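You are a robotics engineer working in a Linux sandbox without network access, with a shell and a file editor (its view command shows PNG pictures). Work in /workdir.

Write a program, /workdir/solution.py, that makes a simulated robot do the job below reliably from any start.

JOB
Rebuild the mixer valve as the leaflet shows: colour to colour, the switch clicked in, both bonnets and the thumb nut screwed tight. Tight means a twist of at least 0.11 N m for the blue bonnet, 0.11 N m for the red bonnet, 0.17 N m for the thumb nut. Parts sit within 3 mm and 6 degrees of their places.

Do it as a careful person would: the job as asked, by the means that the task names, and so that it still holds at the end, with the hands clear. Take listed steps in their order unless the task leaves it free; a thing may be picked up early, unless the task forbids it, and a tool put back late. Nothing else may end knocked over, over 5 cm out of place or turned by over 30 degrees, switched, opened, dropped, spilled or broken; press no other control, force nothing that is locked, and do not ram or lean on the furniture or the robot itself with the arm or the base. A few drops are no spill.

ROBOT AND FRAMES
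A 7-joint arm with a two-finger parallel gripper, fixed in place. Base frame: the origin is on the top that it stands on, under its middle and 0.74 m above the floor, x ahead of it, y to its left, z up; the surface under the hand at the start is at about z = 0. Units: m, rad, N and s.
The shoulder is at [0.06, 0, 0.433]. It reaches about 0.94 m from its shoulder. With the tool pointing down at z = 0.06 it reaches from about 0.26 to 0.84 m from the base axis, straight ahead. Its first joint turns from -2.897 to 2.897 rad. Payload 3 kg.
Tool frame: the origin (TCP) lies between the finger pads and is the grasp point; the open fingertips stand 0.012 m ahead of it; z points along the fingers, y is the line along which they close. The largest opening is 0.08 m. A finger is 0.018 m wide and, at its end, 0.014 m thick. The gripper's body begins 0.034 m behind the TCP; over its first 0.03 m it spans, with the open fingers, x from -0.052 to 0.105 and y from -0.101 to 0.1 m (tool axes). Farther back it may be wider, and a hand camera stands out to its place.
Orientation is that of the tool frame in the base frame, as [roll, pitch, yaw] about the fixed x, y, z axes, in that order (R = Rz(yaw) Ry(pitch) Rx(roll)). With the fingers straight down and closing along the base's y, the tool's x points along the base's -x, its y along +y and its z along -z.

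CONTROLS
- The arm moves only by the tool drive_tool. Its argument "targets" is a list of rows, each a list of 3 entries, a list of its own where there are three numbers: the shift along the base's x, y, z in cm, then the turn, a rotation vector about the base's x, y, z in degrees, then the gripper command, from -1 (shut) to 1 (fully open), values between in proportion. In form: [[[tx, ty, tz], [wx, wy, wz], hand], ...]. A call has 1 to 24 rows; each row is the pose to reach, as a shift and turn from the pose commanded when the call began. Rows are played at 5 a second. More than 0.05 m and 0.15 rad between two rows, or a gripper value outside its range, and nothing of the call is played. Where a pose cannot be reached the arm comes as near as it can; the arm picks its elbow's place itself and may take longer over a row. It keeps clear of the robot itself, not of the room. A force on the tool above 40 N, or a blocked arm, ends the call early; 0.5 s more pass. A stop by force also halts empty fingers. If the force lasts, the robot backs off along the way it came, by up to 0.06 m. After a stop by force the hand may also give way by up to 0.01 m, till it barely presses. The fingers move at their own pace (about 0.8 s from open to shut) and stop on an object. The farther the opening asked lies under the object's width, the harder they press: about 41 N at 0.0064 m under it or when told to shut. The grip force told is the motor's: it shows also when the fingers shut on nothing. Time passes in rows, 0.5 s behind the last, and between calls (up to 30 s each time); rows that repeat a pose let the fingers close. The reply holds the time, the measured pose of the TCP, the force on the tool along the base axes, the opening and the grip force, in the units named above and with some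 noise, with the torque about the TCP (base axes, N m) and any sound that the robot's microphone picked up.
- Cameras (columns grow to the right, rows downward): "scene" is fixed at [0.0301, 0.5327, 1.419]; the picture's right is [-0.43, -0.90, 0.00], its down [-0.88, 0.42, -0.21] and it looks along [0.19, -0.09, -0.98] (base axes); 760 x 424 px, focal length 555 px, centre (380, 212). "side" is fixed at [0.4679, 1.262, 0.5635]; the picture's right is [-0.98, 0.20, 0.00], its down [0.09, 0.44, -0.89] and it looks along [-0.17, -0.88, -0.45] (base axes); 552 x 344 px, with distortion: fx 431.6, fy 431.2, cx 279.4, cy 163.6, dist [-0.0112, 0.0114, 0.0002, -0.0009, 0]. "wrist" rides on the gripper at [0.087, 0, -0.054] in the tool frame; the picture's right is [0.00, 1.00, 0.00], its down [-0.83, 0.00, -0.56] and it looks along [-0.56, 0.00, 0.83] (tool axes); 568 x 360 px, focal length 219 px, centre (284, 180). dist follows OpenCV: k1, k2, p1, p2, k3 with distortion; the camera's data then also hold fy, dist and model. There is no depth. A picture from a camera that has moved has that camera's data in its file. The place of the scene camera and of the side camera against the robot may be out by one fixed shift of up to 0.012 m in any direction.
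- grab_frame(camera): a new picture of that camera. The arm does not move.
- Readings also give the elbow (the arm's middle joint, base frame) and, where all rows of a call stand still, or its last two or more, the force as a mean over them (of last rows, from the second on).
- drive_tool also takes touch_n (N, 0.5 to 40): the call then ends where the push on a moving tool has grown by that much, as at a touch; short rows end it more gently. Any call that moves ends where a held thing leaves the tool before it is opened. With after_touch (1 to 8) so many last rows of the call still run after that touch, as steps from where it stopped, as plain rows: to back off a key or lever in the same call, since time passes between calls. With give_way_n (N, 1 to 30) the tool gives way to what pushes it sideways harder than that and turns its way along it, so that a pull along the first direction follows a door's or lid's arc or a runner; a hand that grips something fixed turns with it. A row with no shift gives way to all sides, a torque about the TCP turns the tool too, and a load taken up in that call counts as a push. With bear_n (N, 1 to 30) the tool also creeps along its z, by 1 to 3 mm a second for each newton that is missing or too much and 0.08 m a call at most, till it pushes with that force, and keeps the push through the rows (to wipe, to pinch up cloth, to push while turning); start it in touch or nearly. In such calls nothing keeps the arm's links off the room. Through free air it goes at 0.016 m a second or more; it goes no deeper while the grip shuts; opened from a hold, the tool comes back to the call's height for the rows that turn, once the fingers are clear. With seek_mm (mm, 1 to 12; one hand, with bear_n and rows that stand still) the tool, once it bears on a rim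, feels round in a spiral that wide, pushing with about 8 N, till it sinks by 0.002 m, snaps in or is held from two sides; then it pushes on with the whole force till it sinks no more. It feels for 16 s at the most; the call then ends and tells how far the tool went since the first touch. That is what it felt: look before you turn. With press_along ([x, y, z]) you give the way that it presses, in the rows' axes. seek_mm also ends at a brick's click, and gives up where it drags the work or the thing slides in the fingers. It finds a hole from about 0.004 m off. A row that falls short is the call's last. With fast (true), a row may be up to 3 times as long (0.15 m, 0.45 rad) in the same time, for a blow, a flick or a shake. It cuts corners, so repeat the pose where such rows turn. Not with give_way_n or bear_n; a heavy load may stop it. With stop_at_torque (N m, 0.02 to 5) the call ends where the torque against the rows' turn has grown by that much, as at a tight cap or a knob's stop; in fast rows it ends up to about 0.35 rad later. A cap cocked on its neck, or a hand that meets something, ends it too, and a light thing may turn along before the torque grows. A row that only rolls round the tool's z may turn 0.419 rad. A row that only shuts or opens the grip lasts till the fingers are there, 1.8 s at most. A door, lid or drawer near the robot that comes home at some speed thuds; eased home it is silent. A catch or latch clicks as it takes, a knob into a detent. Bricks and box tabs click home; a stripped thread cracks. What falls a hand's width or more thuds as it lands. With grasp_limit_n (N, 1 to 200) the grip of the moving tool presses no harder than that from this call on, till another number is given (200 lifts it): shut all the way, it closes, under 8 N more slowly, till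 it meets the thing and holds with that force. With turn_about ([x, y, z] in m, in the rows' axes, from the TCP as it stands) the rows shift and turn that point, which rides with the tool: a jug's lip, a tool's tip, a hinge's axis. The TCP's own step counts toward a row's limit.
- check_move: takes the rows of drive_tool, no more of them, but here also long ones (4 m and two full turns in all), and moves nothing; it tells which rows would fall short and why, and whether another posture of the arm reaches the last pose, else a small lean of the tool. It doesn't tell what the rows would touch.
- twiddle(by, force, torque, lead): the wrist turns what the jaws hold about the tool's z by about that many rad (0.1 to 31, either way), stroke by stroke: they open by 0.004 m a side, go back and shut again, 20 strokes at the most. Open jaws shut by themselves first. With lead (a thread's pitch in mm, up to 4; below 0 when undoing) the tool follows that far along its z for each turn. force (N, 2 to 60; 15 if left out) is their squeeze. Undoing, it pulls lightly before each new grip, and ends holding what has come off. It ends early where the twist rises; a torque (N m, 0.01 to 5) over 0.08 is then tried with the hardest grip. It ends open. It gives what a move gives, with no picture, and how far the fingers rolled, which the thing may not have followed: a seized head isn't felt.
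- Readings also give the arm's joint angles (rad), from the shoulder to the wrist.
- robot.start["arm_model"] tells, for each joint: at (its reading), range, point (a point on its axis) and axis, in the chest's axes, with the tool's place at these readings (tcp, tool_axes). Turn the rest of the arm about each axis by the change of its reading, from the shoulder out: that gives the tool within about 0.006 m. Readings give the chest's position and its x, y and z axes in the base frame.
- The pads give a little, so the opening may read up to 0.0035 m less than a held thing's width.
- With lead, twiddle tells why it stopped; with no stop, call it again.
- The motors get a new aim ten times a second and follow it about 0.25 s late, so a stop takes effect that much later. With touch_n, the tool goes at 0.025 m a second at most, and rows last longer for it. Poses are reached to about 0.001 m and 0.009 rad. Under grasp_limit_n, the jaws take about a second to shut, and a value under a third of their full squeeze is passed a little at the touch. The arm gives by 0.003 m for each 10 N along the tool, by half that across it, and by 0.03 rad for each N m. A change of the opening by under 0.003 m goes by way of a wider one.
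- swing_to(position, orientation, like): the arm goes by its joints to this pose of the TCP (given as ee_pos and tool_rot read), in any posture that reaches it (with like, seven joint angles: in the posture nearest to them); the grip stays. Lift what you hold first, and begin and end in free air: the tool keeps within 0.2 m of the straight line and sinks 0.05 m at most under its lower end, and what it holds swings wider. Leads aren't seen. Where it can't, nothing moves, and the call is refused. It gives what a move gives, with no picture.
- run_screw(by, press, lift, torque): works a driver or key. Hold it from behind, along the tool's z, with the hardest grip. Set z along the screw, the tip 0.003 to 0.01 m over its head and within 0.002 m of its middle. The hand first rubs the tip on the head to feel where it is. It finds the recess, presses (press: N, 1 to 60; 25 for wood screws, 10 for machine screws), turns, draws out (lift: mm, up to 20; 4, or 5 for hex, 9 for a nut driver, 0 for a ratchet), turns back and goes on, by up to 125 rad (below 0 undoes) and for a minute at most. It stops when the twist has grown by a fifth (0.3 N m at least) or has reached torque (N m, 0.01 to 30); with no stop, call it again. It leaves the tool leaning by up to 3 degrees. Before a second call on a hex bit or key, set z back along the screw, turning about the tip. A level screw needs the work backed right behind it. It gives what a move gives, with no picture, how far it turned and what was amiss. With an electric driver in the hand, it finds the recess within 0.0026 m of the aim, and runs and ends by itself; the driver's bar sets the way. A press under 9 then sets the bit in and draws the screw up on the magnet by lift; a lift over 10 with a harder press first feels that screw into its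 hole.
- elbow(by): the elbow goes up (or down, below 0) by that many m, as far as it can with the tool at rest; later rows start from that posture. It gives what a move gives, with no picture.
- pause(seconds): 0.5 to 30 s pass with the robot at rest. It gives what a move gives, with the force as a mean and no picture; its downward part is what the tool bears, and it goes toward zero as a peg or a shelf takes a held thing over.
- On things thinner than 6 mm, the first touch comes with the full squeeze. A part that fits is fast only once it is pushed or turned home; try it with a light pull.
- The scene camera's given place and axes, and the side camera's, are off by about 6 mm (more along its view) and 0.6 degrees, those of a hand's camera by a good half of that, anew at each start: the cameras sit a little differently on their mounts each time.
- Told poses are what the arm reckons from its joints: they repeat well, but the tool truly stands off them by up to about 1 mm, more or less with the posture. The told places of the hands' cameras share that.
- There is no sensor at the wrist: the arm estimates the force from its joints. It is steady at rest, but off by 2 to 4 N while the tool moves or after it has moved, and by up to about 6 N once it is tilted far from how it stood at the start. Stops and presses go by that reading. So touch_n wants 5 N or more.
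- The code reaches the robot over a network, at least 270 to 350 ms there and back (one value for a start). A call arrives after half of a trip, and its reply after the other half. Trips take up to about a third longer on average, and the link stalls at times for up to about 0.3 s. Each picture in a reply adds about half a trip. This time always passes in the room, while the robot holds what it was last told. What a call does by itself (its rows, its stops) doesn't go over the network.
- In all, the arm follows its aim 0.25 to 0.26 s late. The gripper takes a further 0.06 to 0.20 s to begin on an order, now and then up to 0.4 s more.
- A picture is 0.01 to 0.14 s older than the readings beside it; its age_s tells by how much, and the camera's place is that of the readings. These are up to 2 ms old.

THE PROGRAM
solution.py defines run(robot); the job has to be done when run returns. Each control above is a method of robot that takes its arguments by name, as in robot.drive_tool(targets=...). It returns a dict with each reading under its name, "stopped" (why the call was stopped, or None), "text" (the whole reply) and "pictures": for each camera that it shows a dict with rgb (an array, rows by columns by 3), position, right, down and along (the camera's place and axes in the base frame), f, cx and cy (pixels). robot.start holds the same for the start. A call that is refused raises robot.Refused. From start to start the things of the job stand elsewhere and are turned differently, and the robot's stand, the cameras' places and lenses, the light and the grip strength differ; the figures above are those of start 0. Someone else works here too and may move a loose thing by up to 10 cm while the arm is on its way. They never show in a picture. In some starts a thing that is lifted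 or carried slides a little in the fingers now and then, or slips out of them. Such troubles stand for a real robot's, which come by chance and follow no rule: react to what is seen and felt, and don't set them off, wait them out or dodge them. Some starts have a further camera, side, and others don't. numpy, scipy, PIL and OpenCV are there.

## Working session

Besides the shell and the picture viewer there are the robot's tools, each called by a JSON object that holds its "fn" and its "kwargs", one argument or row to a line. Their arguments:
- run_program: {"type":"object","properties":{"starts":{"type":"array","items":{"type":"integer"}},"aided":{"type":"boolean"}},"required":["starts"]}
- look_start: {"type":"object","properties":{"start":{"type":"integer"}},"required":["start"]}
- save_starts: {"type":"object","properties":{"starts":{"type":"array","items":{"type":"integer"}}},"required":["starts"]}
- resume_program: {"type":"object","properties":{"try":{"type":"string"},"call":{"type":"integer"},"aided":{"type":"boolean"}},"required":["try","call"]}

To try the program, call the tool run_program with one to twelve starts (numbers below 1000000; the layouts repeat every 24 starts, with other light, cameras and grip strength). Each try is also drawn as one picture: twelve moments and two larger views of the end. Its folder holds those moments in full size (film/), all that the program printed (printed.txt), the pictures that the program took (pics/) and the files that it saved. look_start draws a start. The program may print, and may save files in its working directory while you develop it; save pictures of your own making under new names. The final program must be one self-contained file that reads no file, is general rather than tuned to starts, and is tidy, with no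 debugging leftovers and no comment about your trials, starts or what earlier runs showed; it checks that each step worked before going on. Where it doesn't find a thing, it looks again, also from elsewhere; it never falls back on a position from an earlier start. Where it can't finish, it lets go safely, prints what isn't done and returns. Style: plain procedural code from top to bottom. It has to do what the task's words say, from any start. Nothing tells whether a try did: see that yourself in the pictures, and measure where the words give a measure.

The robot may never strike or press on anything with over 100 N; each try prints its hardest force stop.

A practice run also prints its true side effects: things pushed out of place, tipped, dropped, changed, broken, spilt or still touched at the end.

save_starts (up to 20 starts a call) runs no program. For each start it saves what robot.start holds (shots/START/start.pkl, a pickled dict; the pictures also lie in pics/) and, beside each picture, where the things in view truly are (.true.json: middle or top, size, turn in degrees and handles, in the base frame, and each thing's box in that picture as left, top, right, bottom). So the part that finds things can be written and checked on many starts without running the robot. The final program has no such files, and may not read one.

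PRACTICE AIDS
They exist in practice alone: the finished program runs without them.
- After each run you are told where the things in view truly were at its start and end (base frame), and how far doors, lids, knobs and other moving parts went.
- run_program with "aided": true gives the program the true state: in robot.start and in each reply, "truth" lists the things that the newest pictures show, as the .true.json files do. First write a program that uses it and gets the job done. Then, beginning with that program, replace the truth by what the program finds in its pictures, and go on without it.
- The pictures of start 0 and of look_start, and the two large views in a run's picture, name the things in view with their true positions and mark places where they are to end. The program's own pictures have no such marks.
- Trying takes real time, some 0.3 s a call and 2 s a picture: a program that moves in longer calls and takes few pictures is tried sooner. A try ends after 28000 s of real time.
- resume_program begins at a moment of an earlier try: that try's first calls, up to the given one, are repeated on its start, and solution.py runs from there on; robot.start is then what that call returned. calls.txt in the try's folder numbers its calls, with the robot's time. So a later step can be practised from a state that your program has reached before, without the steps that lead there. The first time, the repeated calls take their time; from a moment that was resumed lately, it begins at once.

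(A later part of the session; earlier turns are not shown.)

```bash
cd /workdir; cat src/3_see.py src/4_room.py
```

```text
# ---------------------------------------------------------------- pictures

MOUNT = np.array([[0, -0.8269, -0.5623, 86.6], [1, 0, 0, 0], [0, -0.5623, 0.8269, -53.6], [0, 0, 0, 1]])
LEVER = 100.0  # turns enter the fits in hundredths of a radian, which moves things about as much as 1 mm


def edge_map(rgb, grain):
    """For each pixel the doubled angle of the edge there, as a vector of length 0 (no edge) to 1 (a clear one)."""
    gx, gy = (cv2.Sobel(rgb, -1, *axis) / 8 for axis in ((1, 0), (0, 1)))
    energy = (gx * gx + gy * gy).sum(2) + (2.5 * grain) ** 2 + (0.09 * rgb.mean(2)) ** 2
    return cv2.GaussianBlur(np.dstack([(gx * gx - gy * gy).sum(2), 2 * (gx * gy).sum(2)]) / energy[..., None], (0, 0), 0.6)


def make_view(picture, on_hand=True):
    told = pose(*np.array(picture["position"]) * 1000)
    told[:3, :3] = Rotation.from_matrix(np.c_[picture["right"], picture["down"], picture["along"]]).as_matrix()
    rgb = cv2.GaussianBlur(np.asarray(picture["rgb"], np.float32), (0, 0), 0.5)
    grain = np.median(np.linalg.norm(rgb[:, 2:] - rgb[:, :-2], axis=2)) / 2
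    return SimpleNamespace(rgb=rgb, edges=edge_map(rgb, grain), told=told, grain=grain, f=picture["f"], on_hand=on_hand, width=W.width,
                           centre=np.array([picture["cx"], picture["cy"]]) - 0.5, tool=told @ inverse(MOUNT))


def look():
    """Take a picture with the hand camera, whose told place is the steadiest measure of the tool's."""
    reply = W.robot.grab_frame(camera="wrist")
    W.view = make_view(reply["pictures"]["wrist"])
    W.tool = W.aim = W.view.tool
    W.bias = 0.6 * W.bias + 0.4 * (W.tool - read_pose(W.reply))[:3, 3]
    W.view.read = read_pose(W.reply)  # DEV
    if hasattr(W.robot, "saw"):  # DEV
        W.robot.saw(W, reply)  # DEV
    return W.view


def camera_of(view):
    return view.told @ W.mount_error if view.on_hand else view.told


def project(view, points, frame=np.eye(4)):
    """Pixels of points that are given in some frame."""
    q = carry(inverse(camera_of(view)) @ frame, points)
    return q[..., :2] / np.maximum(q[..., 2:], 1.0) * view.f + view.centre


def on_level(view, pixels, z):
    camera = camera_of(view)
    pixels = np.atleast_2d(pixels)
    rays = np.c_[(pixels - view.centre) / view.f, np.ones(len(pixels))] @ camera[:3, :3].T
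    return camera[:3, 3] + rays * (z - camera[2, 3]) / np.minimum(rays[:, 2:], -1e-3)


def in_picture(view, pixels, border=3):
    height, width = view.rgb.shape[:2]
    return (pixels >= border).all(-1) & (pixels < np.array([width, height]) - border - 1).all(-1)


def sample(image, pixels, how=cv2.INTER_LINEAR):
    """Image values at a two-dimensional array of pixels; 0 outside."""
    pixels = np.ascontiguousarray(pixels, np.float32)
    return np.concatenate([cv2.remap(image, pixels[i:i + 30000], None, how) for i in range(0, len(pixels), 30000)])


def out_of_sight(view, points, things):
    """Which points of the room are behind the fingers or behind one of the things."""
    eye = camera_of(view)[:3, 3]
    hidden = ~in_picture(view, project(view, points))
    screens = [(thing.shape, thing.pose, 0.12) for thing in things if overlaps(thing, points, eye)]
    for shape, T, skip in screens + [(finger_shape(view.width), view.tool, -0.5)] * view.on_hand:
        back = inverse(T)
        hidden |= hidden_by(shape, carry(back, points), carry(back, eye), skip)
    return hidden


def overlaps(thing, points, eye):
    """Whether a thing may stand between the eye and the points."""
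    lo, hi = bounds(thing)
    share = np.clip((hi[2] - points[:, 2]) / (eye[2] - points[:, 2]), 0, 1)[:, None]
    swept = np.vstack([points, points + (eye - points) * share])
    return bool((swept > lo).any(0).all() and (swept < hi).any(0).all())


def colours(view):
    """Maps from 0 to 1 of how red, blue, pale and bench-green each pixel is."""
    r, g, b = (view.rgb[..., k] for k in range(3))
    top = view.rgb.max(2) + 12
    pale = np.clip((view.rgb.min(2) / top - 0.5) * 6, 0, 1) * np.clip((r / (g + 1) - 0.85) * 10, 0, 1)
    return SimpleNamespace(red=np.clip((r - g) / top * 5 - 1.2, 0, 1), blue=np.clip(((b - r) * 0.5 + (b - g)) / top * 4 - 0.8, 0, 1),
                           pale=pale * np.clip(top / np.percentile(top, 98) * 4 - 1.2, 0, 1),
                           green=np.clip((g - r) / top * 8, 0, 1) * (g > b * 0.9))


# ---------------------------------------------------------------- fitting shapes to edges

def seen_edges(view, shape, T, things, step, screens=()):
    """The edge points of a shape at a pose that a view shows, and the directions across them in the picture."""
    eye = carry(inverse(T), camera_of(view)[:3, 3])
    points, tangents = edges_of(shape, eye, step)
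    keep = ~hidden_by(list(shape) + list(screens), points, eye)
    keep[keep] = ~out_of_sight(view, carry(T, points[keep]), things)
    points, tangents = points[keep], tangents[keep]
    along = unit(project(view, points + tangents * 0.1, T) - project(view, points, T) + 1e-9)
    return points, along[:, ::-1] * [-1, 1]


def contrast_across(view, pixels, normals, reach):
    """Offsets across the edges, and the change of colour at each offset."""
    offsets = np.arange(-reach - 1, reach + 1.01, 0.25)
    line = pixels[:, None] + normals[:, None] * offsets[:, None]
    aside = (normals[:, ::-1] * [-0.8, 0.8])[:, None]
    profile = sum(sample(view.rgb, line + k * aside, cv2.INTER_CUBIC) for k in (-1, 0, 1)) / 3
    return offsets[2:-2], np.linalg.norm(profile[:, 4:] - profile[:, :-4], axis=2)


def find_edges(view, pixels, normals, reach):
    """The nearest clear edge across each pixel, and how sure it is (0 to 1)."""
    offsets, change = contrast_across(view, pixels, normals, reach)
    peaks = change[:, 1:-1] * ((change[:, 1:-1] >= change[:, 2:]) & (change[:, 1:-1] > change[:, :-2]))
    sure = peaks ** 2 / (peaks ** 2 + (4 * view.grain) ** 2)
    best = (sure * peaks ** 0.3 * np.exp(-0.5 * (offsets[1:-1] / reach) ** 2)).argmax(1)
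    rows = np.arange(len(pixels))
    a, b, c = (change[rows, best + k] for k in range(3))
    found = offsets[best + 1] + 0.125 * np.clip((a - c) / np.minimum(a - 2 * b + c, -1e-6), -1, 1)
    return pixels + normals * found[:, None], sure[rows, best]


def fit(views, shape, place, spread, things, reaches=(3, 2, 1.3, 1), step=1.5, screens=(), first=None):
    """Adjust numbers, each about 0 within its spread, till place(numbers, view) lays the shape on the edges.

    Returns the numbers and the share of the shape's outline that the pictures bear out.
    """
    x = np.zeros(len(spread)) if first is None else np.array(first, float)
    prior, match = np.diag(0.6 / np.square(spread)), 0.0
    for reach in reaches:
        found = []
        for view in views:
            points, normals = seen_edges(view, shape, place(x, view), things, step, screens)
            if len(points) > 5:
                found.append((view, points, normals, *find_edges(view, project(view, points, place(x, view)), normals, reach)))
        if not found:
            return x, 0.0

        def misfit(y):
            return np.concatenate([((project(v, p, place(y, v)) - e) * n).sum(1) for v, p, n, e, _ in found])

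        sure = np.concatenate([f[4] for f in found])
        error = misfit(x)
        J = np.stack([(misfit(x + 0.01 * e) - error) / 0.01 for e in np.eye(len(x))], 1)
        for _ in range(3):
            weight = sure / (1 + (error / (0.35 * reach)) ** 2)
            change = -np.linalg.solve(J.T @ (J * weight[:, None]) + prior, J.T @ (weight * error) + prior @ x)
            x, error = x + change, error + J @ change
        match = float(np.mean(sure * np.exp(-0.5 * (error / 0.6) ** 2)))
    return x, match


def nudge(x, which):
    """The small motion whose numbers (0 to 2 shifts, 3 to 5 turns) are those named in which."""
    six = np.zeros(6)
    six[list(which)] = x
    return motion(six / [1, 1, 1, LEVER, LEVER, LEVER])


# ---------------------------------------------------------------- finding the valve and the leaflet

def spot_valve(view, around, half):
    """The best place for the body's four coloured rings in a picture, and a score from 0 to 1."""
    cell = 2.0
    ticks = np.arange(-half, half, cell)
    grid = np.stack(np.meshgrid(ticks + around[0], ticks + around[1], [DECK + 3]), -1)[:, :, 0]
    pixels, tint = project(view, grid), colours(view)
    r = np.hypot(*np.mgrid[-11:12, -11:12]) * cell
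    maps = {}
    for colour, (part, inner, outer) in itertools.product(("red", "blue"), (("ring", 8, 14), ("neck", 14, 19))):
        band, core = (r >= inner) & (r <= outer), r < inner - 3
        maps[colour, part] = cv2.filter2D(sample(getattr(tint, colour), pixels), -1, band / band.sum() - 0.3 * core / core.sum())
    pale = cv2.blur(sample(tint.pale, pixels), (5, 5))
    ring = maps["red", "ring"]
    rows, columns = np.nonzero((ring > 0.15) & (ring > cv2.dilate(ring, np.ones((7, 7))) - 0.15))
    if not len(rows):
        return np.eye(4), 0.0
    yaws = np.radians(np.arange(0, 360, 1.5))
    c, s = np.cos(yaws), np.sin(yaws)

    def at(image, x, y):
        dx, dy = (x - RING["red"][0]) / cell, y / cell
        return np.maximum(sample(image, np.stack([columns[:, None] + c * dx - s * dy, rows[:, None] + s * dx + c * dy], -1)), 0)

    score = np.mean([at(pale, x, y) for x, y in ((20, -100), (20, -115), (0, -27), (25, -27), (-22, -73))], 0) + 0.05
    for colour in RING:
        score = score * at(maps[colour, "ring"], *RING[colour]) * at(maps[colour, "neck"], *NECK[colour])
    i, k = np.unravel_index(score.argmax(), score.shape)
    return pose(*grid[rows[i], columns[i], :2], DECK, yaws[k]) @ pose(-RING["red"][0]), float(score.max() ** 0.2)


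def leaflet_pose(x, y, yaw):
    return pose(x, y, 0, yaw) @ motion([0, 0, 0, -LEAFLET_LEAN, 0, 0])


def spot_leaflet(views):
    """The place at which the leaflet's rim is palest against what lies round it."""
    across, up = np.linspace(-1, 1, 9) * (LEAFLET_HALF - 20), np.linspace(20, LEAFLET_HEIGHT - 20, 6)
    rim = np.array([(x, 0, z) for x in across for z in (0, LEAFLET_HEIGHT)] + [(k * LEAFLET_HALF, 0, z) for k in (-1, 1) for z in up])
    outward = np.array([(0, 0, k) for _ in across for k in (-1, 1)] + [(k, 0, 0) for k in (-1, 1) for _ in up])
    pales = [cv2.blur(colours(view).pale, (3, 3)) for view in views]
    best, score = np.r_[W.valve.pose[:2, 3], yaw_of(W.valve.pose)], 0.0
    for half, cell, half_turn, turn in ((420, 24, 1.0, 0.1), (36, 8, 0.15, 0.03), (10, 2.5, 0.04, 0.01)):
        ticks = np.arange(-half, half + 1, cell)
        shifts = np.stack(np.meshgrid(ticks + best[0], ticks + best[1], [0]), -1).reshape(-1, 1, 3)
        found = []
        for yaw in best[2] + np.arange(-half_turn, half_turn + 1e-6, turn):
            inside, outside = (carry(leaflet_pose(0, 0, yaw), rim + k * outward * cell * 1.2) + shifts for k in (-1, 1))
            total = 0
            for view, pale in zip(views, pales):
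                a, b = project(view, inside), project(view, outside)
                total = total + ((sample(pale, a) - sample(pale, b)) * in_picture(view, a) * in_picture(view, b)).mean(1)
            found.append((total.max() / len(views), *shifts[total.argmax(), 0, :2], yaw))
        score, *best = max(found)
    return leaflet_pose(*best), score


def aim(point, yaw, lean, distance, ray=(0.0, -0.15)):
    """The tool pose from which the hand camera has a point at that distance, along a ray of its picture."""
    T = hand_pose((0, 0, 0), yaw, lean)
    return shifted(T, point - carry(T @ MOUNT, unit(np.r_[ray, 1]) * distance))


def look_from(choices):
    """Take a picture from the first of the poses that the arm can get to."""
    Q, reached = postures(choices)
    free = clearance(choices, Q, hand_points(W.opening), all_things()) > 15
    for T, q in zip(np.array(choices)[reached & free], Q[reached & free]):
        try:
            travel(T, q)
        except NoWay:
            continue
        return look()
    raise NoWay("no place to look from")


def place_leaflet(views):
    T, score = spot_leaflet(views)
    if score < 0.06:
        return False
    behind = carry(inverse(W.valve.pose) @ T, skin(LEAFLET, 1e4))[:, 1].max() + 30
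    W.leaflet = make_thing("leaflet", LEAFLET, T, 6)
    W.fixtures = [W.valve, W.leaflet, make_thing("wall", [box(-900, 900, behind, behind + 300, -90, 900)], W.valve.pose, 5)]
    return True


def bench_tint(view):
    logs = np.log(view.rgb[colours(view).green > 0.7] + 4)
    return np.median(logs[:, [0, 2]] - logs[:, 1:2], 0)


def find_valve():
    """Find the body roughly, in the start's pictures or else by looking round from high up."""
    views = [make_view(picture, name == "wrist") for name, picture in W.robot.start["pictures"].items()]
    for heading in (0.0, 0.8, -0.8, 1.6, -1.6):
        T, score = max((spot_valve(view, (400, 0), 750) for view in views), key=lambda found: found[1])
        if score > 0.25:
            W.valve = make_thing("valve", VALVE, T)
            W.fixtures = [W.valve]
            place_leaflet(views)
            return views
        above = W.shoulder * [1, 1, 0] + carry(pose(yaw=heading), [420, 0, 400])
        views = [look_from([hand_pose(above, heading + np.pi, 0.4)]),
                 make_view(W.robot.grab_frame(camera="scene")["pictures"]["scene"], False)]
    raise Trouble("the valve body is not to be seen")


def measure_valve(earlier):
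    """Look at the body from all round, to learn its exact place and how the hand camera truly sits."""
    middle, facing = carry(W.valve.pose, [0, -60, 0]), yaw_of(W.valve.pose) - np.pi / 2
    views = [look_from([aim(middle, facing + turn, 0.1, 330, (0, -0.45)) for turn in (0, 0.5, -0.5, 1, -1)])]
    T, score = spot_valve(views[0], middle, 160)
    if score < 0.2:
        raise Trouble("the valve body is not to be seen from above")
    W.valve.pose, middle = T, carry(T, [0, -60, 0])
    W.bench_tint = bench_tint(views[0])
    if not place_leaflet(views + earlier[:1]):
        raise Trouble("the leaflet is not to be seen")
    for turn, lean, distance, ray in ((-1.6, 0, 185, (0.3, -0.2)), (-1.2, 0.5, 190, (-0.25, -0.1)), (0, 0, 180, (-0.3, -0.2)),
                                      (1.5, 0, 175, (0, -0.1)), (2.1, 0.45, 200, (0.2, 0)), (3.0, 0, 185, (0.1, -0.3))):
        yaw = bearing(middle) + np.pi + turn
        views.append(look_from([aim(middle, yaw, lean * k, distance + more, ray) for k, more in ((1, 0), (1, 30), (0.5, 50), (0, 90))]))
    calibrate(views[1:])
    return views


def calibrate(views):
    """Settle the body's pose and the camera's mounting together, on pictures from different sides."""
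    def place(x, view):
        camera = camera_of(view)
        return camera @ inverse(nudge(x[4:], range(6))) @ inverse(camera) @ W.valve.pose @ nudge(x[:4], (0, 1, 2, 5))

    marks = np.array([(*at, 3) for at in (*RING.values(), *NECK.values())])
    spotted = [project(view, marks, spot_valve(view, carry(W.valve.pose, [0, -60, 0]), 130)[0]) for view in views]
    spread = np.array([10, 10, 1, 5, 3, 3, 5, 0.5, 0.5, 0.5])
    first = least_squares(lambda x: np.r_[np.ravel([project(v, marks, place(x, v)) for v in views]) - np.ravel(spotted), x / spread],
                          np.zeros(10), loss="soft_l1").x
    x, match = fit(views, VALVE_MARKS + VALVE_BLOCK, place, spread, [], (3, 2, 1.5, 1, 1), 2.0, VALVE_STUD, first)
    W.valve.pose = W.valve.pose @ nudge(x[:4], (0, 1, 2, 5))
    W.mount_error = W.mount_error @ nudge(x[4:], range(6))
    dev("valve", W.valve.pose[:3, 3].round(2), np.degrees(yaw_of(W.valve.pose)).round(2), first[4:].round(2), x[4:].round(2), match)
    if match < 0.25:
        raise Trouble("the valve body does not fit its pictures")
```

```bash
cd /workdir; cat src/5_survey.py src/6_grasp.py
```

```text
# ---------------------------------------------------------------- finding the parts

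def bench_cells(around, half_x, half_y, step):
    """Points of the bench, in a box along the valve's axes, at which a part may stand within reach."""
    grid = np.stack(np.meshgrid(np.arange(-half_x, half_x + 1, step), np.arange(-half_y, half_y + 1, step), [10]), -1)
    cells = carry(pose(*around[:2], 0, yaw_of(W.valve.pose)), grid.reshape(-1, 3))
    x, y, _ = carry(inverse(W.leaflet.pose), cells).T
    taken = (np.abs(x) < LEAFLET_HALF + 10) & (y > -14)
    for thing in W.stand[:1] + W.fixtures:
        taken |= distance_to(thing.shape, carry(inverse(thing.pose), cells)) < 7
    return cells[~taken & (span(cells) < 900)]


def worth(view, cells):
    """How well a view shows the cells, from 0 to 1."""
    camera = camera_of(view)
    depth = np.maximum(carry(inverse(camera), cells)[:, 2], 1)
    value = np.clip(view.f / depth * 3 - 1.3, 0, 1) * np.clip(unit(camera[:3, 3] - cells)[:, 2] * 5 - 2.4, 0, 1)
    value *= in_picture(view, project(view, cells), 18)
    value[value > 0] *= ~out_of_sight(view, cells[value > 0], W.stand + W.fixtures)
    return value


def survey(cells, times=2.0, distances=(280,), most=10):
    """Take pictures that together show each cell well, so many times over."""
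    spots = [cells[0]]
    while (gaps := np.linalg.norm(cells[:, None] - spots, axis=2).min(1)).max() > 105:
        spots.append(cells[gaps.argmax()])
    T = np.array([aim(spot, bearing(spot) + np.pi + turn, lean, distance) for spot in spots + [cells.mean(0)] for distance in distances
                  for turn in (-1.6, -0.8, 0, 0.8, 1.6, 2.4, 3.2) for lean in (0.1, 0.55)])
    Q, reached = postures(T)
    T, Q = T[reached], Q[reached]
    free = clearance(T, Q, hand_points(W.opening), all_things()) > 25
    free &= T[:, 2, 3] > 80
    T, Q = T[free], Q[free]
    shown = np.array([worth(SimpleNamespace(**{**vars(W.view), "tool": t, "told": t @ MOUNT}), cells) for t in T])
    wanted, chosen = np.full(len(cells), times), []
    while len(T) and len(chosen) < most:
        gain = np.minimum(shown, wanted) @ (0.3 + (wanted > times - 0.5))
        if gain.max() < 0.006 * len(cells) + 0.1:
            break
        chosen.append(gain.argmax())
        wanted = np.maximum(wanted - shown[chosen[-1]], 0)
        shown[np.linalg.norm((T @ MOUNT)[:, :3, 3] - (T[chosen[-1]] @ MOUNT)[:3, 3], axis=1) < 70] *= 0.1
    views = []
    while chosen:
        k = chosen.pop(np.abs((Q[chosen] - W.joints) * [2, 2, 1, 1, 1, 1, 1]).sum(1).argmin())
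        try:
            travel(T[k], Q[k])
        except NoWay:
            continue
        views.append(look())
    return views


def busy_places(views, cells, most):
    """The places above the bench at which all the pictures show something, the clearest first."""
    levels = np.array([cells * [1, 1, 0] + UP * z for z in (8, 17, 29)])
    total, weights = np.zeros(levels.shape[:2]), np.full(levels.shape[:2], 0.15)
    for view in views:
        busy = np.maximum(np.linalg.norm(view.edges, axis=2), np.maximum(colours(view).red, colours(view).blue) * 0.6)
        busy = cv2.GaussianBlur(busy, (0, 0), 4 * view.f / camera_of(view)[2, 3])
        for k, points in enumerate(levels):
            weight = worth(view, points)
            total[k] += weight * np.log(0.01 + sample(busy, project(view, points)[:, None])[:, 0])
            weights[k] += weight
    score = ((total + 0.15 * np.log(0.01)) / weights).max(0)
    places = []
    while len(places) < most and score.max() > np.log(0.15):
        near = np.linalg.norm(cells - cells[score.argmax()], axis=1)
        places.append(cells[score.argmax()] * [1, 1, 0])
        score[near < 20] = -9
    return places


def search(views, shape, poses, shifts, things):
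    """Of the poses, each moved by each of the shifts, the one whose outline lies best on the pictures' edges."""
    best = (-1.0, poses[0])
    for T in poses:
        total, count = np.zeros(len(shifts)), 8
        for view in views:
            points, normals = seen_edges(view, shape, T, things, 3.0)
            if len(points):
                middle = carry(T, points.mean(0))
                moves = (project(view, middle + shifts) - project(view, middle)).astype(np.float32)
                found = sample(view.edges, project(view, points, T).astype(np.float32) + moves[:, None])
                total += found.reshape(len(shifts), -1) @ np.c_[normals[:, 0] ** 2 - normals[:, 1] ** 2, 2 * normals.prod(1)].ravel()
                count += len(points)
        if total.max() / count > best[0]:
            best = (total.max() / count, shifted(T, shifts[total.argmax()]))
    return best


def disc_of_shifts(radius, step):
    ticks = np.arange(-int(radius / step), int(radius / step) + 1) * step
    grid = np.stack(np.meshgrid(ticks, ticks, [0]), -1).reshape(-1, 3)
    return grid[np.linalg.norm(grid, axis=1) <= radius]


def pixels_at(view, pixels):
    return sample(view.rgb, np.clip(pixels, 0, np.array(view.rgb.shape[1::-1]) - 1)).reshape(-1, 3) + 4


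def tint_of(view, shape, T):
    """A shape's red, blue and brightness against the bench's (logs), how hollow its top looks, and how
    unlike the bench its surroundings are."""
    outline = cv2.convexHull(project(view, skin(shape, 6), T).astype(np.float32))[:, 0]
    inside, around = (pixels_at(view, outline.mean(0) + (outline - outline.mean(0)) * np.linspace(*scales, 6)[:, None, None])
                      for scales in ((0.1, 0.8), (1.5, 2.2)))
    colour, bench, hollow = np.log(inside.mean(0)), np.log(np.median(around, 0)), 0.0
    if shape[0][0] == "rod":
        _, _, _, _, top, radius, _ = max(shape, key=lambda solid: solid[4])
        middle, rim = (pixels_at(view, project(view, skin([rod(radius * k, top, top)], 1), T)[None]).mean() for k in (0.2, 0.85))
        hollow = np.log(rim / middle)
    return np.r_[colour[[0, 2]] - colour[1] - W.bench_tint, (colour - bench).mean(), hollow,
                 np.linalg.norm(bench[[0, 2]] - bench[1] - W.bench_tint)]


def doubt(views, name, T):
    """How unlike the named part the pictures look at that pose; under SURE it is taken to be there."""
    _, tint, slack, outline = LOOKS[name]
    shape = shape_of(name)
    off = (np.mean([tint_of(view, shape, T) for view in views], 0) - (*tint, 0.03)) / (*slack, 0.05)
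    edges, _ = search(views, shape, [T], np.zeros((1, 3)), W.fixtures)
    return off @ off + (max(outline - edges, 0) / 0.06) ** 2


def settle(views, shape, T, reaches=(2.5, 1.5, 1), rise=0.6):
    """Fit a part that rests on the bench more exactly."""
    def place(x, view=None):
        return pose(*x[:3]) @ T @ motion(np.r_[0, 0, 0, T[2, :3] * x[3] / LEVER])

    x, match = fit(views, shape, place, [3, 3, rise, 10], W.fixtures, reaches)
    return place(x), match


def best_views(views, point, most=4):
    values = np.array([worth(view, (point * [1, 1, 0] + UP * 15)[None])[0] for view in views])
    return [views[k] for k in np.argsort(-values)[:most] if values[k] > 0.1]


def identify(views, place, names):
    """Guesses at what stands near a place: (doubt, name, pose), the likeliest first."""
    guesses = []
    for name in names:
        shape = shape_of(name)
        poses = [pose(*place, yaw) for yaw in (np.arange(0, 3.1, 0.26) if shape[0][0] == "box" else [0])]
        _, T = search(views[:3], shape, poses, disc_of_shifts(min(np.abs(skin(shape, 1e4)[:, :2]).max(), 20) + 6, 2), [])
        guesses.append((doubt(views, name, T), name, T))
    settled = [(name, settle(views, shape_of(name), T)[0]) for unlike, name, T in sorted(guesses, key=lambda g: g[0])[:3] if unlike < 4 * SURE]
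    return sorted([(doubt(views, name, T), name, T) for name, T in settled], key=lambda g: g[0])


def touches(thing, point, margin):
    return distance_to(thing.shape, carry(inverse(thing.pose), [point]))[0] < margin


def find_parts(views, cells, wanted, limit=SURE):
    """Find as many as can be found of the wanted parts (a list of names), and add them to the loose ones."""
    guesses = []
    for place in busy_places(views, cells, 90):
        known = W.loose + [part for unlike, part in guesses if unlike < SURE / 3 and part.name not in SLIGHT]
        shown = best_views(views, place)
        if shown and not any(touches(part, place + UP * 13, 7) for part in known):
            guesses += [(unlike, make_thing(name, shape_of(name), T)) for unlike, name, T in identify(shown, place, set(wanted))]
    wanted = list(wanted)
    for unlike, part in sorted(guesses, key=lambda guess: guess[0] + 6 * (guess[1].name in SLIGHT)):
        middle = carry(part.pose, part.hull.mean(0))
        on_valve = distance_to(VALVE, carry(inverse(W.valve.pose) @ part.pose, part.hull)).min() < -0.5
        if unlike < limit and part.name in wanted and not on_valve and not any(touches(other, middle, 8) for other in W.loose):
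            wanted.remove(part.name)
            part.unlike = unlike
            W.loose.append(part)
    W.guesses = guesses
    return wanted


def bare(views, cells):
    """Which cells the pictures show as plain bench."""
    green, weights = np.zeros(len(cells)), np.full(len(cells), 0.05)
    for view in views:
        weight = worth(view, cells)
        green += weight * sample(colours(view).green, project(view, cells * [1, 1, 0])[:, None])[:, 0]
        weights += weight
    return green / weights > 0.5


def find_all_parts(views):
    """Look over the bench for all the parts, again from nearer and farther afield while some are missing."""
    middle = carry(W.valve.pose, [0, -70, 0])
    wanted = [name for name in LOOKS for _ in range(LOOKS[name][0])]
    for half_x, half_y, distance, limit in ((420, 260, 280, SURE / 2), (450, 290, 215, SURE), (560, 380, 250, SURE)):
        views = views + survey(bench_cells(middle, half_x, half_y, 30), distances=(distance,), most=14)
        wanted = find_parts(views, bench_cells(middle, half_x, half_y, 4), wanted, limit)
        dev("survey", len(views), wanted, max((round(p.unlike, 1), p.name) for p in W.loose))
        if not wanted:
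            break
    cells = bench_cells(middle, 420, 260, 15)
    off_bench = cells[~bare(views, cells)]
    W.bench = cells[np.array([np.linalg.norm(off_bench - cell, axis=1).min(initial=99) > 30 for cell in cells])] * [1, 1, 0]
    return wanted


# ---------------------------------------------------------------- choosing grasps

GAP = 5.0  # room beside each open finger on the way down
HOVER = 65.0


def rate_poses(poses, ways, points, things, part=None, swivels=0.0):
    """Tool poses that are come to from HOVER along their ways, each with its room and ease, the easiest first.

    A part that is to be taken there must pass between the fingers, and have room to come out.
    """
    poses, ways = np.array(poses), np.array(ways)
    Q, reached = postures(poses, swivel=swivels)
    index, room, slack = np.flatnonzero(reached), np.full(len(poses), 12.0), np.full(len(poses), 0.25)
    for distance in (0, 12, 28, 45, HOVER):
        if not len(index):
            return []
        T = poses[index]
        T[:, :3, 3] += ways[index] * distance
        Q[index], reached = postures(T, Q[index])
        gaps = clearance(T, Q[index], points, things, 12.0)
        if part is not None:
            lifted = carry(part.pose, part.hull) + ways[index, None] * distance
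            gaps = np.minimum(gaps, room_round(lifted, W.stand + things, enough=12.0) + 8 * (distance < 20))
            gaps = np.minimum(gaps, 4 * room_round(clouds(T, points), [part], enough=6.0) - 8)
        room[index] = np.minimum(room[index], gaps + distance / 30)
        slack[index] = np.minimum(slack[index], np.abs(Q[index, :, None] - W.joint_range).min((1, 2)))
        index = index[reached][np.argsort(-room[index[reached]])[:160]]
    ease = (np.minimum(room, 8) + 3 * np.minimum(room - 4, 0) + 12 * slack - 3 * np.arccos(np.clip(-poses[:, 2, 2], -1, 1))
            - 0.4 * np.abs(Q - W.joints).max(1) - 2 * np.abs(Q[:, 2]))
    return [SimpleNamespace(index=k, pose=poses[k], way=ways[k], room=room[k], ease=ease[k], joints=Q[k])
            for k in index[np.argsort(-ease[index])]]


def upright_grasps(part):
    """Grasps straight from above, with which a standing part can be fitted."""
    height, width = HOLDS[kind_of(part.name)]
    yaws = np.arange(24) * np.pi / 12 if is_round(part) else (0, np.pi)
    poses = [part.pose @ hand_pose((x, 0, height), yaw) for yaw in yaws for x in ((-9, 9) if part.name == "tile" else (0,))]
    plans = rate_poses(poses, [UP] * len(poses), hand_points(width + 2 * GAP), all_things(but=part), part)
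    for plan in plans:
        plan.width, plan.opening = width, width + 2 * GAP
    return [plan for plan in plans if plan.room > 4 and plan.ease > 2]


def slanted_grip(part, by_ends, numbers):
    """A grip on a standing part for numbers from -1 to 1: the tool's pose, its way out, and how poor a hold it is."""
    side, lean, roll, skew, along, aside, depth, steep = numbers[:8]
    half = part.hull[:, 1 if by_ends else 0].max()
    top = min(part.hull[:, 2].max(), HOLDS[kind_of(part.name)][0] + 2)
    yaw = side * 4 if is_round(part) else np.pi * (side > 0) + np.pi / 2 * by_ends + 0.5 * skew ** 3
    along = 0 if is_round(part) or by_ends else along * (half - 6)
    T = part.pose @ hand_pose((along, 0, max(top - 7, 11)), yaw, lean) @ motion([0, 0, 0, 0.22 * roll ** 3, 0, 0])
    T = T @ pose(5 * aside, 0, -4 - 4 * depth)
    poor = 3 * abs(roll) ** 3 + 3 * abs(skew) ** 3 + 1.5 * aside ** 2 + depth ** 2 + (along / half) ** 2 + by_ends
    return T, unit(UP * (1 + steep) - T[:3, 2] * (1 - steep)), poor


def slanted_grasps(part):
    """Grasps for a part that stands where the hand can't come straight down on it, bred from random ones."""
    chance, found = np.random.default_rng(1), []
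    width, length = HOLDS[kind_of(part.name)][1], 2 * float(part.hull[:, 0].max())
    kinds = [(False, width, 2 * GAP)] + [(True, length, 2 * GAP)] * (not is_round(part) and length < 60)
    for by_ends, across, more in kinds + [(False, width, 4.5 * GAP)] * (not is_round(part)):
        numbers = chance.uniform(-1, 1, (1200, 9))
        for spread in (0.3, 0.2, 0.1, 0.05, 0):
            poses, ways, poor = zip(*(slanted_grip(part, by_ends, row) for row in numbers))
            plans = rate_poses(poses, ways, hand_points(across + more), all_things(but=part), part, numbers[:, 8] ** 3)
            for plan in plans:
                plan.width, plan.opening, plan.ease = across, across + more, plan.ease - poor[plan.index]
            plans = sorted(plans, key=lambda plan: -plan.ease)[:20]
            if not plans:
                break
            found += plans
            best = numbers[[plan.index for plan in plans]]
            numbers = np.vstack([best, np.clip(chance.normal(np.repeat(best, 7, 0), spread), -1, 1)])
        if any(plan.room > 6 for plan in found):
            break
    return sorted((plan for plan in found if plan.room > 1.5), key=lambda plan: -plan.ease)
```

```bash
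cd /workdir; cat src/7_take.py src/8_fit.py src/9_run.py; cat dev/a1.py dev/a2.py; cat tools/build.sh tools/rec.py tools/devlib.py tools/data.py
```

```text
# ---------------------------------------------------------------- taking and putting down

def still_there(part, view):
    """Fit a loose part anew near where it was last seen; False if the picture doesn't show it there."""
    _, T = search([view], part.shape, [part.pose], disc_of_shifts(5, 1), all_things(but=part))
    T, match = settle([view], part.shape, T, rise=0.3)
    unlike = doubt([view], part.name, T)
    dev("  there", part.name, (T - part.pose)[:3, 3].round(2), "match %.2f doubt %.1f" % (match, unlike))
    if unlike > 3 * SURE:
        return False
    part.pose = T
    return True


def measure_in_hand(view, spread, slide=0.0):
    """Fit the held part's pose in the fingers, where it may have slid down by so many mm; tells how well the picture shows it."""
    def place(x, view):
        return view.tool @ nudge(x, range(6)) @ W.grip

    before, things = W.grip, all_things()
    if slide:
        slide = min(slide, 9.5 - carry(W.grip, W.held.hull)[:, 2].min())
        _, T = search([view], W.held.shape, [view.tool @ W.grip], -UP * np.arange(-0.5, max(slide, 0.1), 0.5)[:, None], things)
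        W.grip = inverse(view.tool) @ T
    free, _ = fit([view], W.held.shape, place, [5, 2, 5, 8, 8, 8], things, (2.5, 1.5, 1, 1), 0.7)  # DEV
    free = nudge(free, range(6)) @ W.grip  # DEV
    x, match = fit([view], W.held.shape, place, spread, things, (2.5, 1.5, 1, 1), 0.7)
    W.grip = nudge(x, range(6)) @ W.grip
    dev("  in hand", (W.grip - before)[:3, 3], "match %.2f" % match, "foot", W.grip[:3, 3], "axis", W.grip[:2, 2] * 100, "| free", free[:3, 3], free[:2, 2] * 100)
    return match


def take(part, plan):
    """Grasp a loose part as planned and lift it."""
    grip = inverse(part.pose) @ plan.pose
    set_fingers(plan.opening)
    travel(shifted(plan.pose, plan.way * HOVER), plan.joints)
    above = look()
    if not still_there(part, above):
        raise Trouble(f"the {part.name} is no longer where it was")
    goal = part.pose @ grip
    if move(shifted(goal, plan.way * 25), 15) or move(goal, 5, touch_n=10):
        raise Trouble(f"the fingers met something beside the {part.name}")
    part.pose, match = settle([above, look()], part.shape, part.pose, (1.5, 1, 1), 1.0)
    dev("  between", (inverse(W.tool) @ part.pose @ grip)[:3, 3].round(2), "z %.2f match %.2f" % (part.pose[2, 3], match))
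    set_fingers(0)
    dev("  shut", W.width, W.reply["grip_force"], W.force)
    if abs(W.width + 1 - plan.width) > 3:
        raise Trouble(f"the fingers did not close on the {part.name}")
    view = look()
    W.held, W.grip = part, inverse(view.tool) @ part.pose
    W.grip[1, 3] -= carry(W.grip, [0, 0, 15])[1]
    W.loose = [other for other in W.loose if other is not part]
    measure_in_hand(view, [1, 1, 0.15, 1.5, 1.5, 2])
    if move(shifted(W.tool, plan.way * HOVER), 15):
        raise Trouble(f"the {part.name} slipped")


def let_go(room=3.0):
    set_fingers(W.width + 1 + 2 * room)
    part, W.held = W.held, None
    part.pose = W.tool @ W.grip
    return part


def free_spots(part):
    """Places on the open bench within easy reach, the best first."""
    spots = W.bench[(span(W.bench) > 370) & (span(W.bench) < 680)]
    others = [thing for thing in W.loose if thing is not part]
    room = np.minimum(room_round(spots[:, None] + UP * 10, others, enough=60.0) + 45,
                      room_round(spots[:, None] + UP * [[30], [60], [90]], W.stand + W.fixtures, enough=105.0))
    return spots[np.argsort(np.linalg.norm(spots - W.tool[:3, 3], axis=1) / 25 - room)]


def put_down():
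    """Stand the held part on a free spot of the bench, where the hand can come straight down on it."""
    part = W.held
    for spot in free_spots(part)[:60:4]:
        stands = [pose(*spot[:2], 0.3, yaw) for yaw in np.arange(16) * np.pi / 8]
        poses = [T @ inverse(W.grip) for T in stands]
        for plan in rate_poses(poses, [unit(3 * UP - T[:3, 2]) for T in poses], hand_points(W.width + 12), all_things())[:3]:
            W.held, part.pose = None, stands[plan.index]
            good = plan.room > 3 and upright_grasps(part)
            W.held = part
            if good:
                travel(shifted(plan.pose, plan.way * HOVER), plan.joints)
                measure_in_hand(look(), [0.3, 0.3, 1.5, 1, 1.5, 1], 14)
                goal = stands[plan.index] @ inverse(W.grip)
                move(shifted(goal, UP * 6), 15)
                stopped = move(shifted(goal, -UP * 1.0), 1.5, touch_n=10)
                dev("  down", stopped, (W.tool - goal)[:3, 3].round(2), W.force)
                W.loose.append(let_go(GAP))
                part.pose = stands[plan.index]
                move(shifted(W.tool, plan.way * HOVER), 15)
                return
    raise Trouble(f"there is no free spot for the {part.name}")


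def fetch(part):
    """End with the part held for fitting, after standing it in a better place if need be."""
    for _ in range(3):
        if plans := upright_grasps(part):
            return take(part, plans[0])
        restage(part)
    raise Trouble(f"the {part.name} can't be taken")


def restage(part):
    plans = slanted_grasps(part)
    dev("restage", part.name, [(round(p.room, 1), round(p.ease, 1), p.joints.round(2), p.pose[:3, 2].round(2)) for p in plans[:1]])
    if not plans:
        raise Trouble(f"the {part.name} can't be reached")
    take(part, plans[0])
    put_down()


# ---------------------------------------------------------------- fitting

# The leaflet's steps: the part, its place on the valve, the heights of its foot as it enters, as it is let go and as it ends.
STEPS = ([("switch", SWITCH_SOCKET, 6.5, 0, 0)]
         + [("sleeve", at, 10.6, 0, 0) for at in NECK.values()]
         + [("piston", at, 30, 22.5, 0) for at in NECK.values()]
         + [("spring", at, 30, 21.5, 18) for at in NECK.values()]
         + [(f"{colour} bonnet", at, 38, 0, 0) for colour, at in NECK.items()]
         + [("core", at, 7, 0, 0) for at in RING.values()]
         + [("tube", at, 30, 7, 7) for at in RING.values()]
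         + [(f"{colour} coil", at, 45, 7, 7) for colour, at in RING.items()]
         + [("yoke", (0, 0), 50, 27, 27), ("nut", (0, 0), 62, 44, 44), ("tile", TILE_SOCKET, 7.7, 0, 0)])


def seat_yaws(part):
    return np.arange(12) * np.pi / 6 if is_round(part) else np.array([0, np.pi]) + np.pi / 2 * (part.name == "switch")


def valve_from_here(view):
    """The valve's pose as this picture shows it, which takes out the arm's error in this posture."""
    def place(x, view=None):
        return W.valve.pose @ nudge(x, (0, 1, 2, 5))

    screens = W.fitted + [make_thing("held", W.held.shape, view.tool @ W.grip)] * (W.held is not None)
    x, match = fit([view], VALVE_MARKS + VALVE_BLOCK, place, [1, 1, 0.7, 0.3], screens, (3, 2, 1.3, 1), 1.0, VALVE_STUD)
    dev("  valve", x.round(2), "match %.2f" % match)
    return place(x)


def bring_over(at, enter, release):
    """Carry the held part over its place and line it up; gives the tool's pose with the part's foot on the deck."""
    part = W.held
    seats = [pose(*at, 0, yaw) for yaw in seat_yaws(part)]
    poses = [shifted(W.valve.pose @ seat @ inverse(W.grip), UP * release) for seat in seats]
    W.held = None
    plans = rate_poses(poses, [UP] * len(poses), hand_points(W.width + 7), all_things())
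    W.held = part
    dev("  plans", [(p.index, round(p.room, 1), round(p.ease, 1)) for p in plans[:4]])
    if not plans:
        raise NoWay(f"the arm can't hold the {part.name} over its place")
    seat, high = seats[plans[0].index], shifted(plans[0].pose, UP * (enter - release + 45))
    travel(high, postures([high], plans[0].joints)[0][0])
    move(shifted(high, UP * -30), 15)
    view = look()
    measure_in_hand(view, [0.3, 0.3, 1.5, 1, 1.5, 1], 14)
    return valve_from_here(view) @ seat @ inverse(W.grip)


def heard():
    return W.reply["text"].partition("heard:")[2].strip()


def insert(at, enter, release, end):
    home = bring_over(at, enter, release)
    move(shifted(home, UP * (enter + 3)), 6)
    stopped = move(shifted(home, UP * (enter - 3)), 1.5)
    dev("  enter", stopped, (W.tool - home)[:3, 3] - UP * enter, W.force, heard())
    if (W.tool - home)[2, 3] > enter - 1.5:
        stopped = move(W.aim, rest=3, bear_n=8, seek_mm=3)
        dev("  seek", stopped, (W.tool - home)[:3, 3], W.force, W.reply["text"].split("chest axes")[1].split("\n")[1:])
        home[:2, 3] = W.tool[:2, 3]
    stopped = move(shifted(home, UP * (release - 2.5 * (release == end))), 2, touch_n=12)
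    dev("  in", bool(stopped), (W.tool - home)[:3, 3], W.force, heard())
    return home


def begin(robot):
    W.robot, W.mount_error, W.bias, W.opening, W.held = robot, np.eye(4), np.zeros(3), 80.0, None
    W.stand = [make_thing("plate", PLATE, np.eye(4), 2), make_thing("column", COLUMN, np.eye(4), 2)]
    W.fixtures, W.fitted, W.loose = [], [], []
    learn_arm(robot.start)
    note(robot.start)


def extra(): return [x[:150] for x in W.reply["text"].split("chest axes")[1].split("\n")[1:]]
def run(robot):
    import sys; sys.path.insert(0,'/workdir/tools')
    from devlib import Rec,checkpoint,resume,truth_of
    robot=Rec(robot); more=resume(W,robot); rng=np.random.default_rng(0)
    for k in range(more['step'],18):
        checkpoint(W,str(k),step=k); dev('== STEP',k,STEPS[k])
        name,at,enter,release,end=STEPS[k]
        part=min((p for p in W.loose if p.name==name),key=lambda p:abs(span(p.pose[:3,3])-500))
        fetch(part)
        if name=='yoke': enter=52
        home=bring_over(at,enter,release)
        if name=='nut':
            st=move(shifted(home,UP*44),1.5,touch_n=10); dev('  down',bool(st),(W.tool-home)[:3,3],W.force,extra()); look()
            for i in range(5):
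                st=note(robot.twiddle(by=10,force=15,torque=0.2,lead=1.5)); dev('  twiddle',st,(W.tool-home)[:3,3],W.force,W.width,W.joints[6],extra()); look()
                if st: break
        else:
            a=rng.uniform(0,6.3); off=1.8*np.array([np.cos(a),np.sin(a),0])
            move(shifted(home,UP*(enter+3)+off),6)
            st=move(shifted(home,UP*(release-2)+off),1.5,touch_n=10); dev('  down',off,bool(st),(W.tool-home)[:3,3],W.force)
            if (W.tool-home)[2,3]>release+2.5:
                t=W.reply['time_s']; st=move(W.aim,rest=3,bear_n=8,seek_mm=4); dev('  seek',(W.tool-home)[:3,3],W.force,W.reply['time_s']-t,extra())
            measure_in_hand(look(),[0.3,0.3,1.5,1,1.5,1],5)
        let_go(); part.pose=W.valve.pose@pose(*at,end,seat_yaws(part)[0]); W.fitted.append(part)
        move(shifted(W.tool,UP*50),15); look()
        dev('  truth',[(t['name'],carry(inverse(W.valve.pose),np.array(t['centre'])*1000).round(1),t['tilt']) for t in truth_of(robot) if name in t['name']])
    checkpoint(W,str(k+1),step=k+1); dev('end')
def extra(): return [x[:150] for x in W.reply["text"].split("chest axes")[1].split("\n")[1:]]
def run(robot):
    import sys; sys.path.insert(0,'/workdir/tools')
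    from devlib import Rec,checkpoint,resume,truth_of
    robot=Rec(robot); more=resume(W,robot)
    def over(at,z,yaw,op):
        T=W.valve.pose@hand_pose((*at,z),yaw); set_fingers(op); H=shifted(T,UP*50); travel(H,postures([H])[0][0]); move(T,10); return T
    T=over(SWITCH_SOCKET,24,-np.pi/2+0*np.pi,22) if 0 else over(SWITCH_SOCKET,24,np.pi/2,22)
    set_fingers(0); dev('shut',W.width,W.force,extra())
    for dz in (1,2,3,4,5,0,-1,-2,-3,-4,0,1,2,3,4,5,0,-2,-4,-6,-8,-10,0):
        st=move(shifted(T,UP*dz),1); dev(dz,(W.tool-T)[2,3].round(1),W.force,extra())
    set_fingers(22); move(shifted(T,UP*50),15)
    T=over(NECK['blue'],41,0,38)
    for tq in (0.11,0.15,0.2,0.3,0.45,0.7,1.0,1.5):
        st=note(robot.twiddle(by=3,force=15,torque=tq,lead=2)); dev('tq',tq,(W.tool-T)[:3,3],W.reply['ft_torque'],extra())
#!/bin/bash
# build.sh [extra dev file]: join the pieces into solution.py
cd /workdir; cat src/[0-9]*.py "$@" > solution.py; python3 -m py_compile solution.py
import time,pickle
class Rec:
    """dev wrapper: logs calls and truth"""
    def __init__(s,robot):
        s.r=robot; s.start=robot.start; s.Refused=robot.Refused; s.log=[]; s.truth=[robot.start.get('truth')]; s.t0=time.time(); s.n=0; s.verbose=False
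    def saw(s,W,reply):
        import numpy as np,os
        os.makedirs('views',exist_ok=True); v=slim(W.view); v.rgb=np.asarray(reply['pictures']['wrist']['rgb'],np.uint8); v.truth=reply.get('truth')
        v.held=W.held and W.held.name; v.grip=getattr(W,'grip',None); v.mount=W.mount_error
        pickle.dump(v,open('views/%03d.pkl'%s.n,'wb'))
    def __getattr__(s,name):
        f=getattr(s.r,name)
        def call(**kw):
            t=time.time(); s.n+=1; r=f(**kw)
            if name=='grab_frame': s.truth.append(r.get('truth'))
            s.log.append((name,kw,{k:v for k,v in r.items() if k!='pictures'},time.time()-t))
            if s.verbose and name!='grab_frame': print('   #%d'%s.n,name,{k:v for k,v in kw.items() if k not in('targets','like','position','orientation')},'|',r.get('stopped'),r.get('contact_force'),r.get('grip_width'))
            return r
        return call
def slim(v):
    import copy,numpy as np
    v=copy.copy(v); v.rgb=v.rgb.astype(np.float16); v.edges=None; return v
import sys,time,pickle,os,json
import numpy as np
from rec import Rec,slim
np.set_printoptions(precision=2,suppress=True,linewidth=200,legacy='1.25')
def checkpoint(W,tag,**more):
    d={k:v for k,v in vars(W).items() if k not in('robot','guesses')}; d['view']=slim(W.view); d['reply']={k:v for k,v in W.reply.items() if k!='pictures'}
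    d['more']=more; d['n']=W.robot.n
    pickle.dump(d,open('ck_%s.pkl'%tag,'wb'))
def resume(W,robot):
    if not os.path.exists('/workdir/tmp/resume.txt'): return None
    d=pickle.load(open(open('/workdir/tmp/resume.txt').read().strip(),'rb'))
    vars(W).update(d); W.robot=robot; robot.n=d['n']; return d['more']
def truth_of(robot):
    t=robot.truth[-1]; return t['things'] if isinstance(t,dict) else t or []
import sys,pickle,glob,time; sys.path[:0]=['/workdir','/workdir/tools']
import solution as S
from solution import *
np.set_printoptions(precision=2,suppress=True,linewidth=170)
NAMES={'ceramic sleeve':'sleeve','white piston':'piston','flow spring':'spring','steel core':'core','brass tube':'tube','steel yoke':'yoke','cola tile':'tile','thumb nut':'nut'}
def load(path):
    d=pickle.load(open(path,'rb'))
    class R: start=d['start']
    begin(R); W.mount_error=d['mount']; W.valve=make_thing('valve',VALVE,d['valve'])
    old=S.spot_leaflet; S.spot_leaflet=lambda v:(d['leaflet'],1); place_leaflet([]); S.spot_leaflet=old
    for v in d['cal']+d['views']: v.rgb=v.rgb.astype(np.float32); v.edges=edge_map(v.rgb,v.grain)
    W.view=d['views'][-1]; W.bench_tint=bench_tint(d['cal'][0])
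    T={}
    for t in d['truth']:
        for x in (t['things'] if isinstance(t,dict) else t or []):
            T[(NAMES.get(x['name'],x['name']),tuple(np.round(np.array(x['centre'])*1000)))]=x
    d['true']=[(k[0],np.array(k[1]),np.radians(x['yaw'])) for k,x in T.items()]
    return d
def files(): return sorted(glob.glob('/workdir/runs/*/survey.pkl'),key=lambda p:int(p.split('start')[1].split('/')[0]))
def bgr(v): return np.ascontiguousarray(v.rgb[...,::-1].clip(0,255).astype(np.uint8))
def crop(v,point,half,size=300,draw=()):
    """zoomed crop about a 3d point, half width in mm; draw: (shape,T) edges"""
    c=project(v,point); depth=carry(inverse(camera_of(v)),point)[2]; k=size/2/(half*v.f/depth)
    M=np.array([[k,0,size/2-k*c[0]],[0,k,size/2-k*c[1]]])
    im=cv2.warpAffine(v.rgb[...,::-1],M,(size,size),flags=cv2.INTER_CUBIC)
    im=(255*(im.clip(0,255)/255)**0.7).astype(np.uint8).copy()
    for shape,T in draw:
        p,_=seen_edges(v,shape,T,[],1.5)
        for u in project(v,p,T): cv2.circle(im,tuple(int(round(a)) for a in M@np.r_[u,1]),1,(255,0,255),-1)
    return im
def sheet(ims,n,path='/workdir/tmp/a.png'):
    ims=list(ims)+[ims[0]*0]*(-len(ims)%n); cv2.imwrite(path,np.vstack([np.hstack(ims[i:i+n]) for i in range(0,len(ims),n)]))
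def view(run,n):
    v=pickle.load(open(glob.glob('/workdir/runs/%s*/views/%03d.pkl'%(run,n))[0],'rb')); W.mount_error=v.mount
    v.raw=v.rgb; v.rgb=cv2.GaussianBlur(v.rgb.astype(np.float32),(0,0),0.5); v.edges=edge_map(v.rgb,v.grain); return v
def state(run,tag):
    vars(W).update(pickle.load(open(glob.glob('/workdir/runs/%s*/ck_%s.pkl'%(run,tag))[0],'rb')))
def tip(v,size=300,half=32,draw=()):
    return crop(v,carry(v.tool,[0,0,18]),half,size,draw)
```

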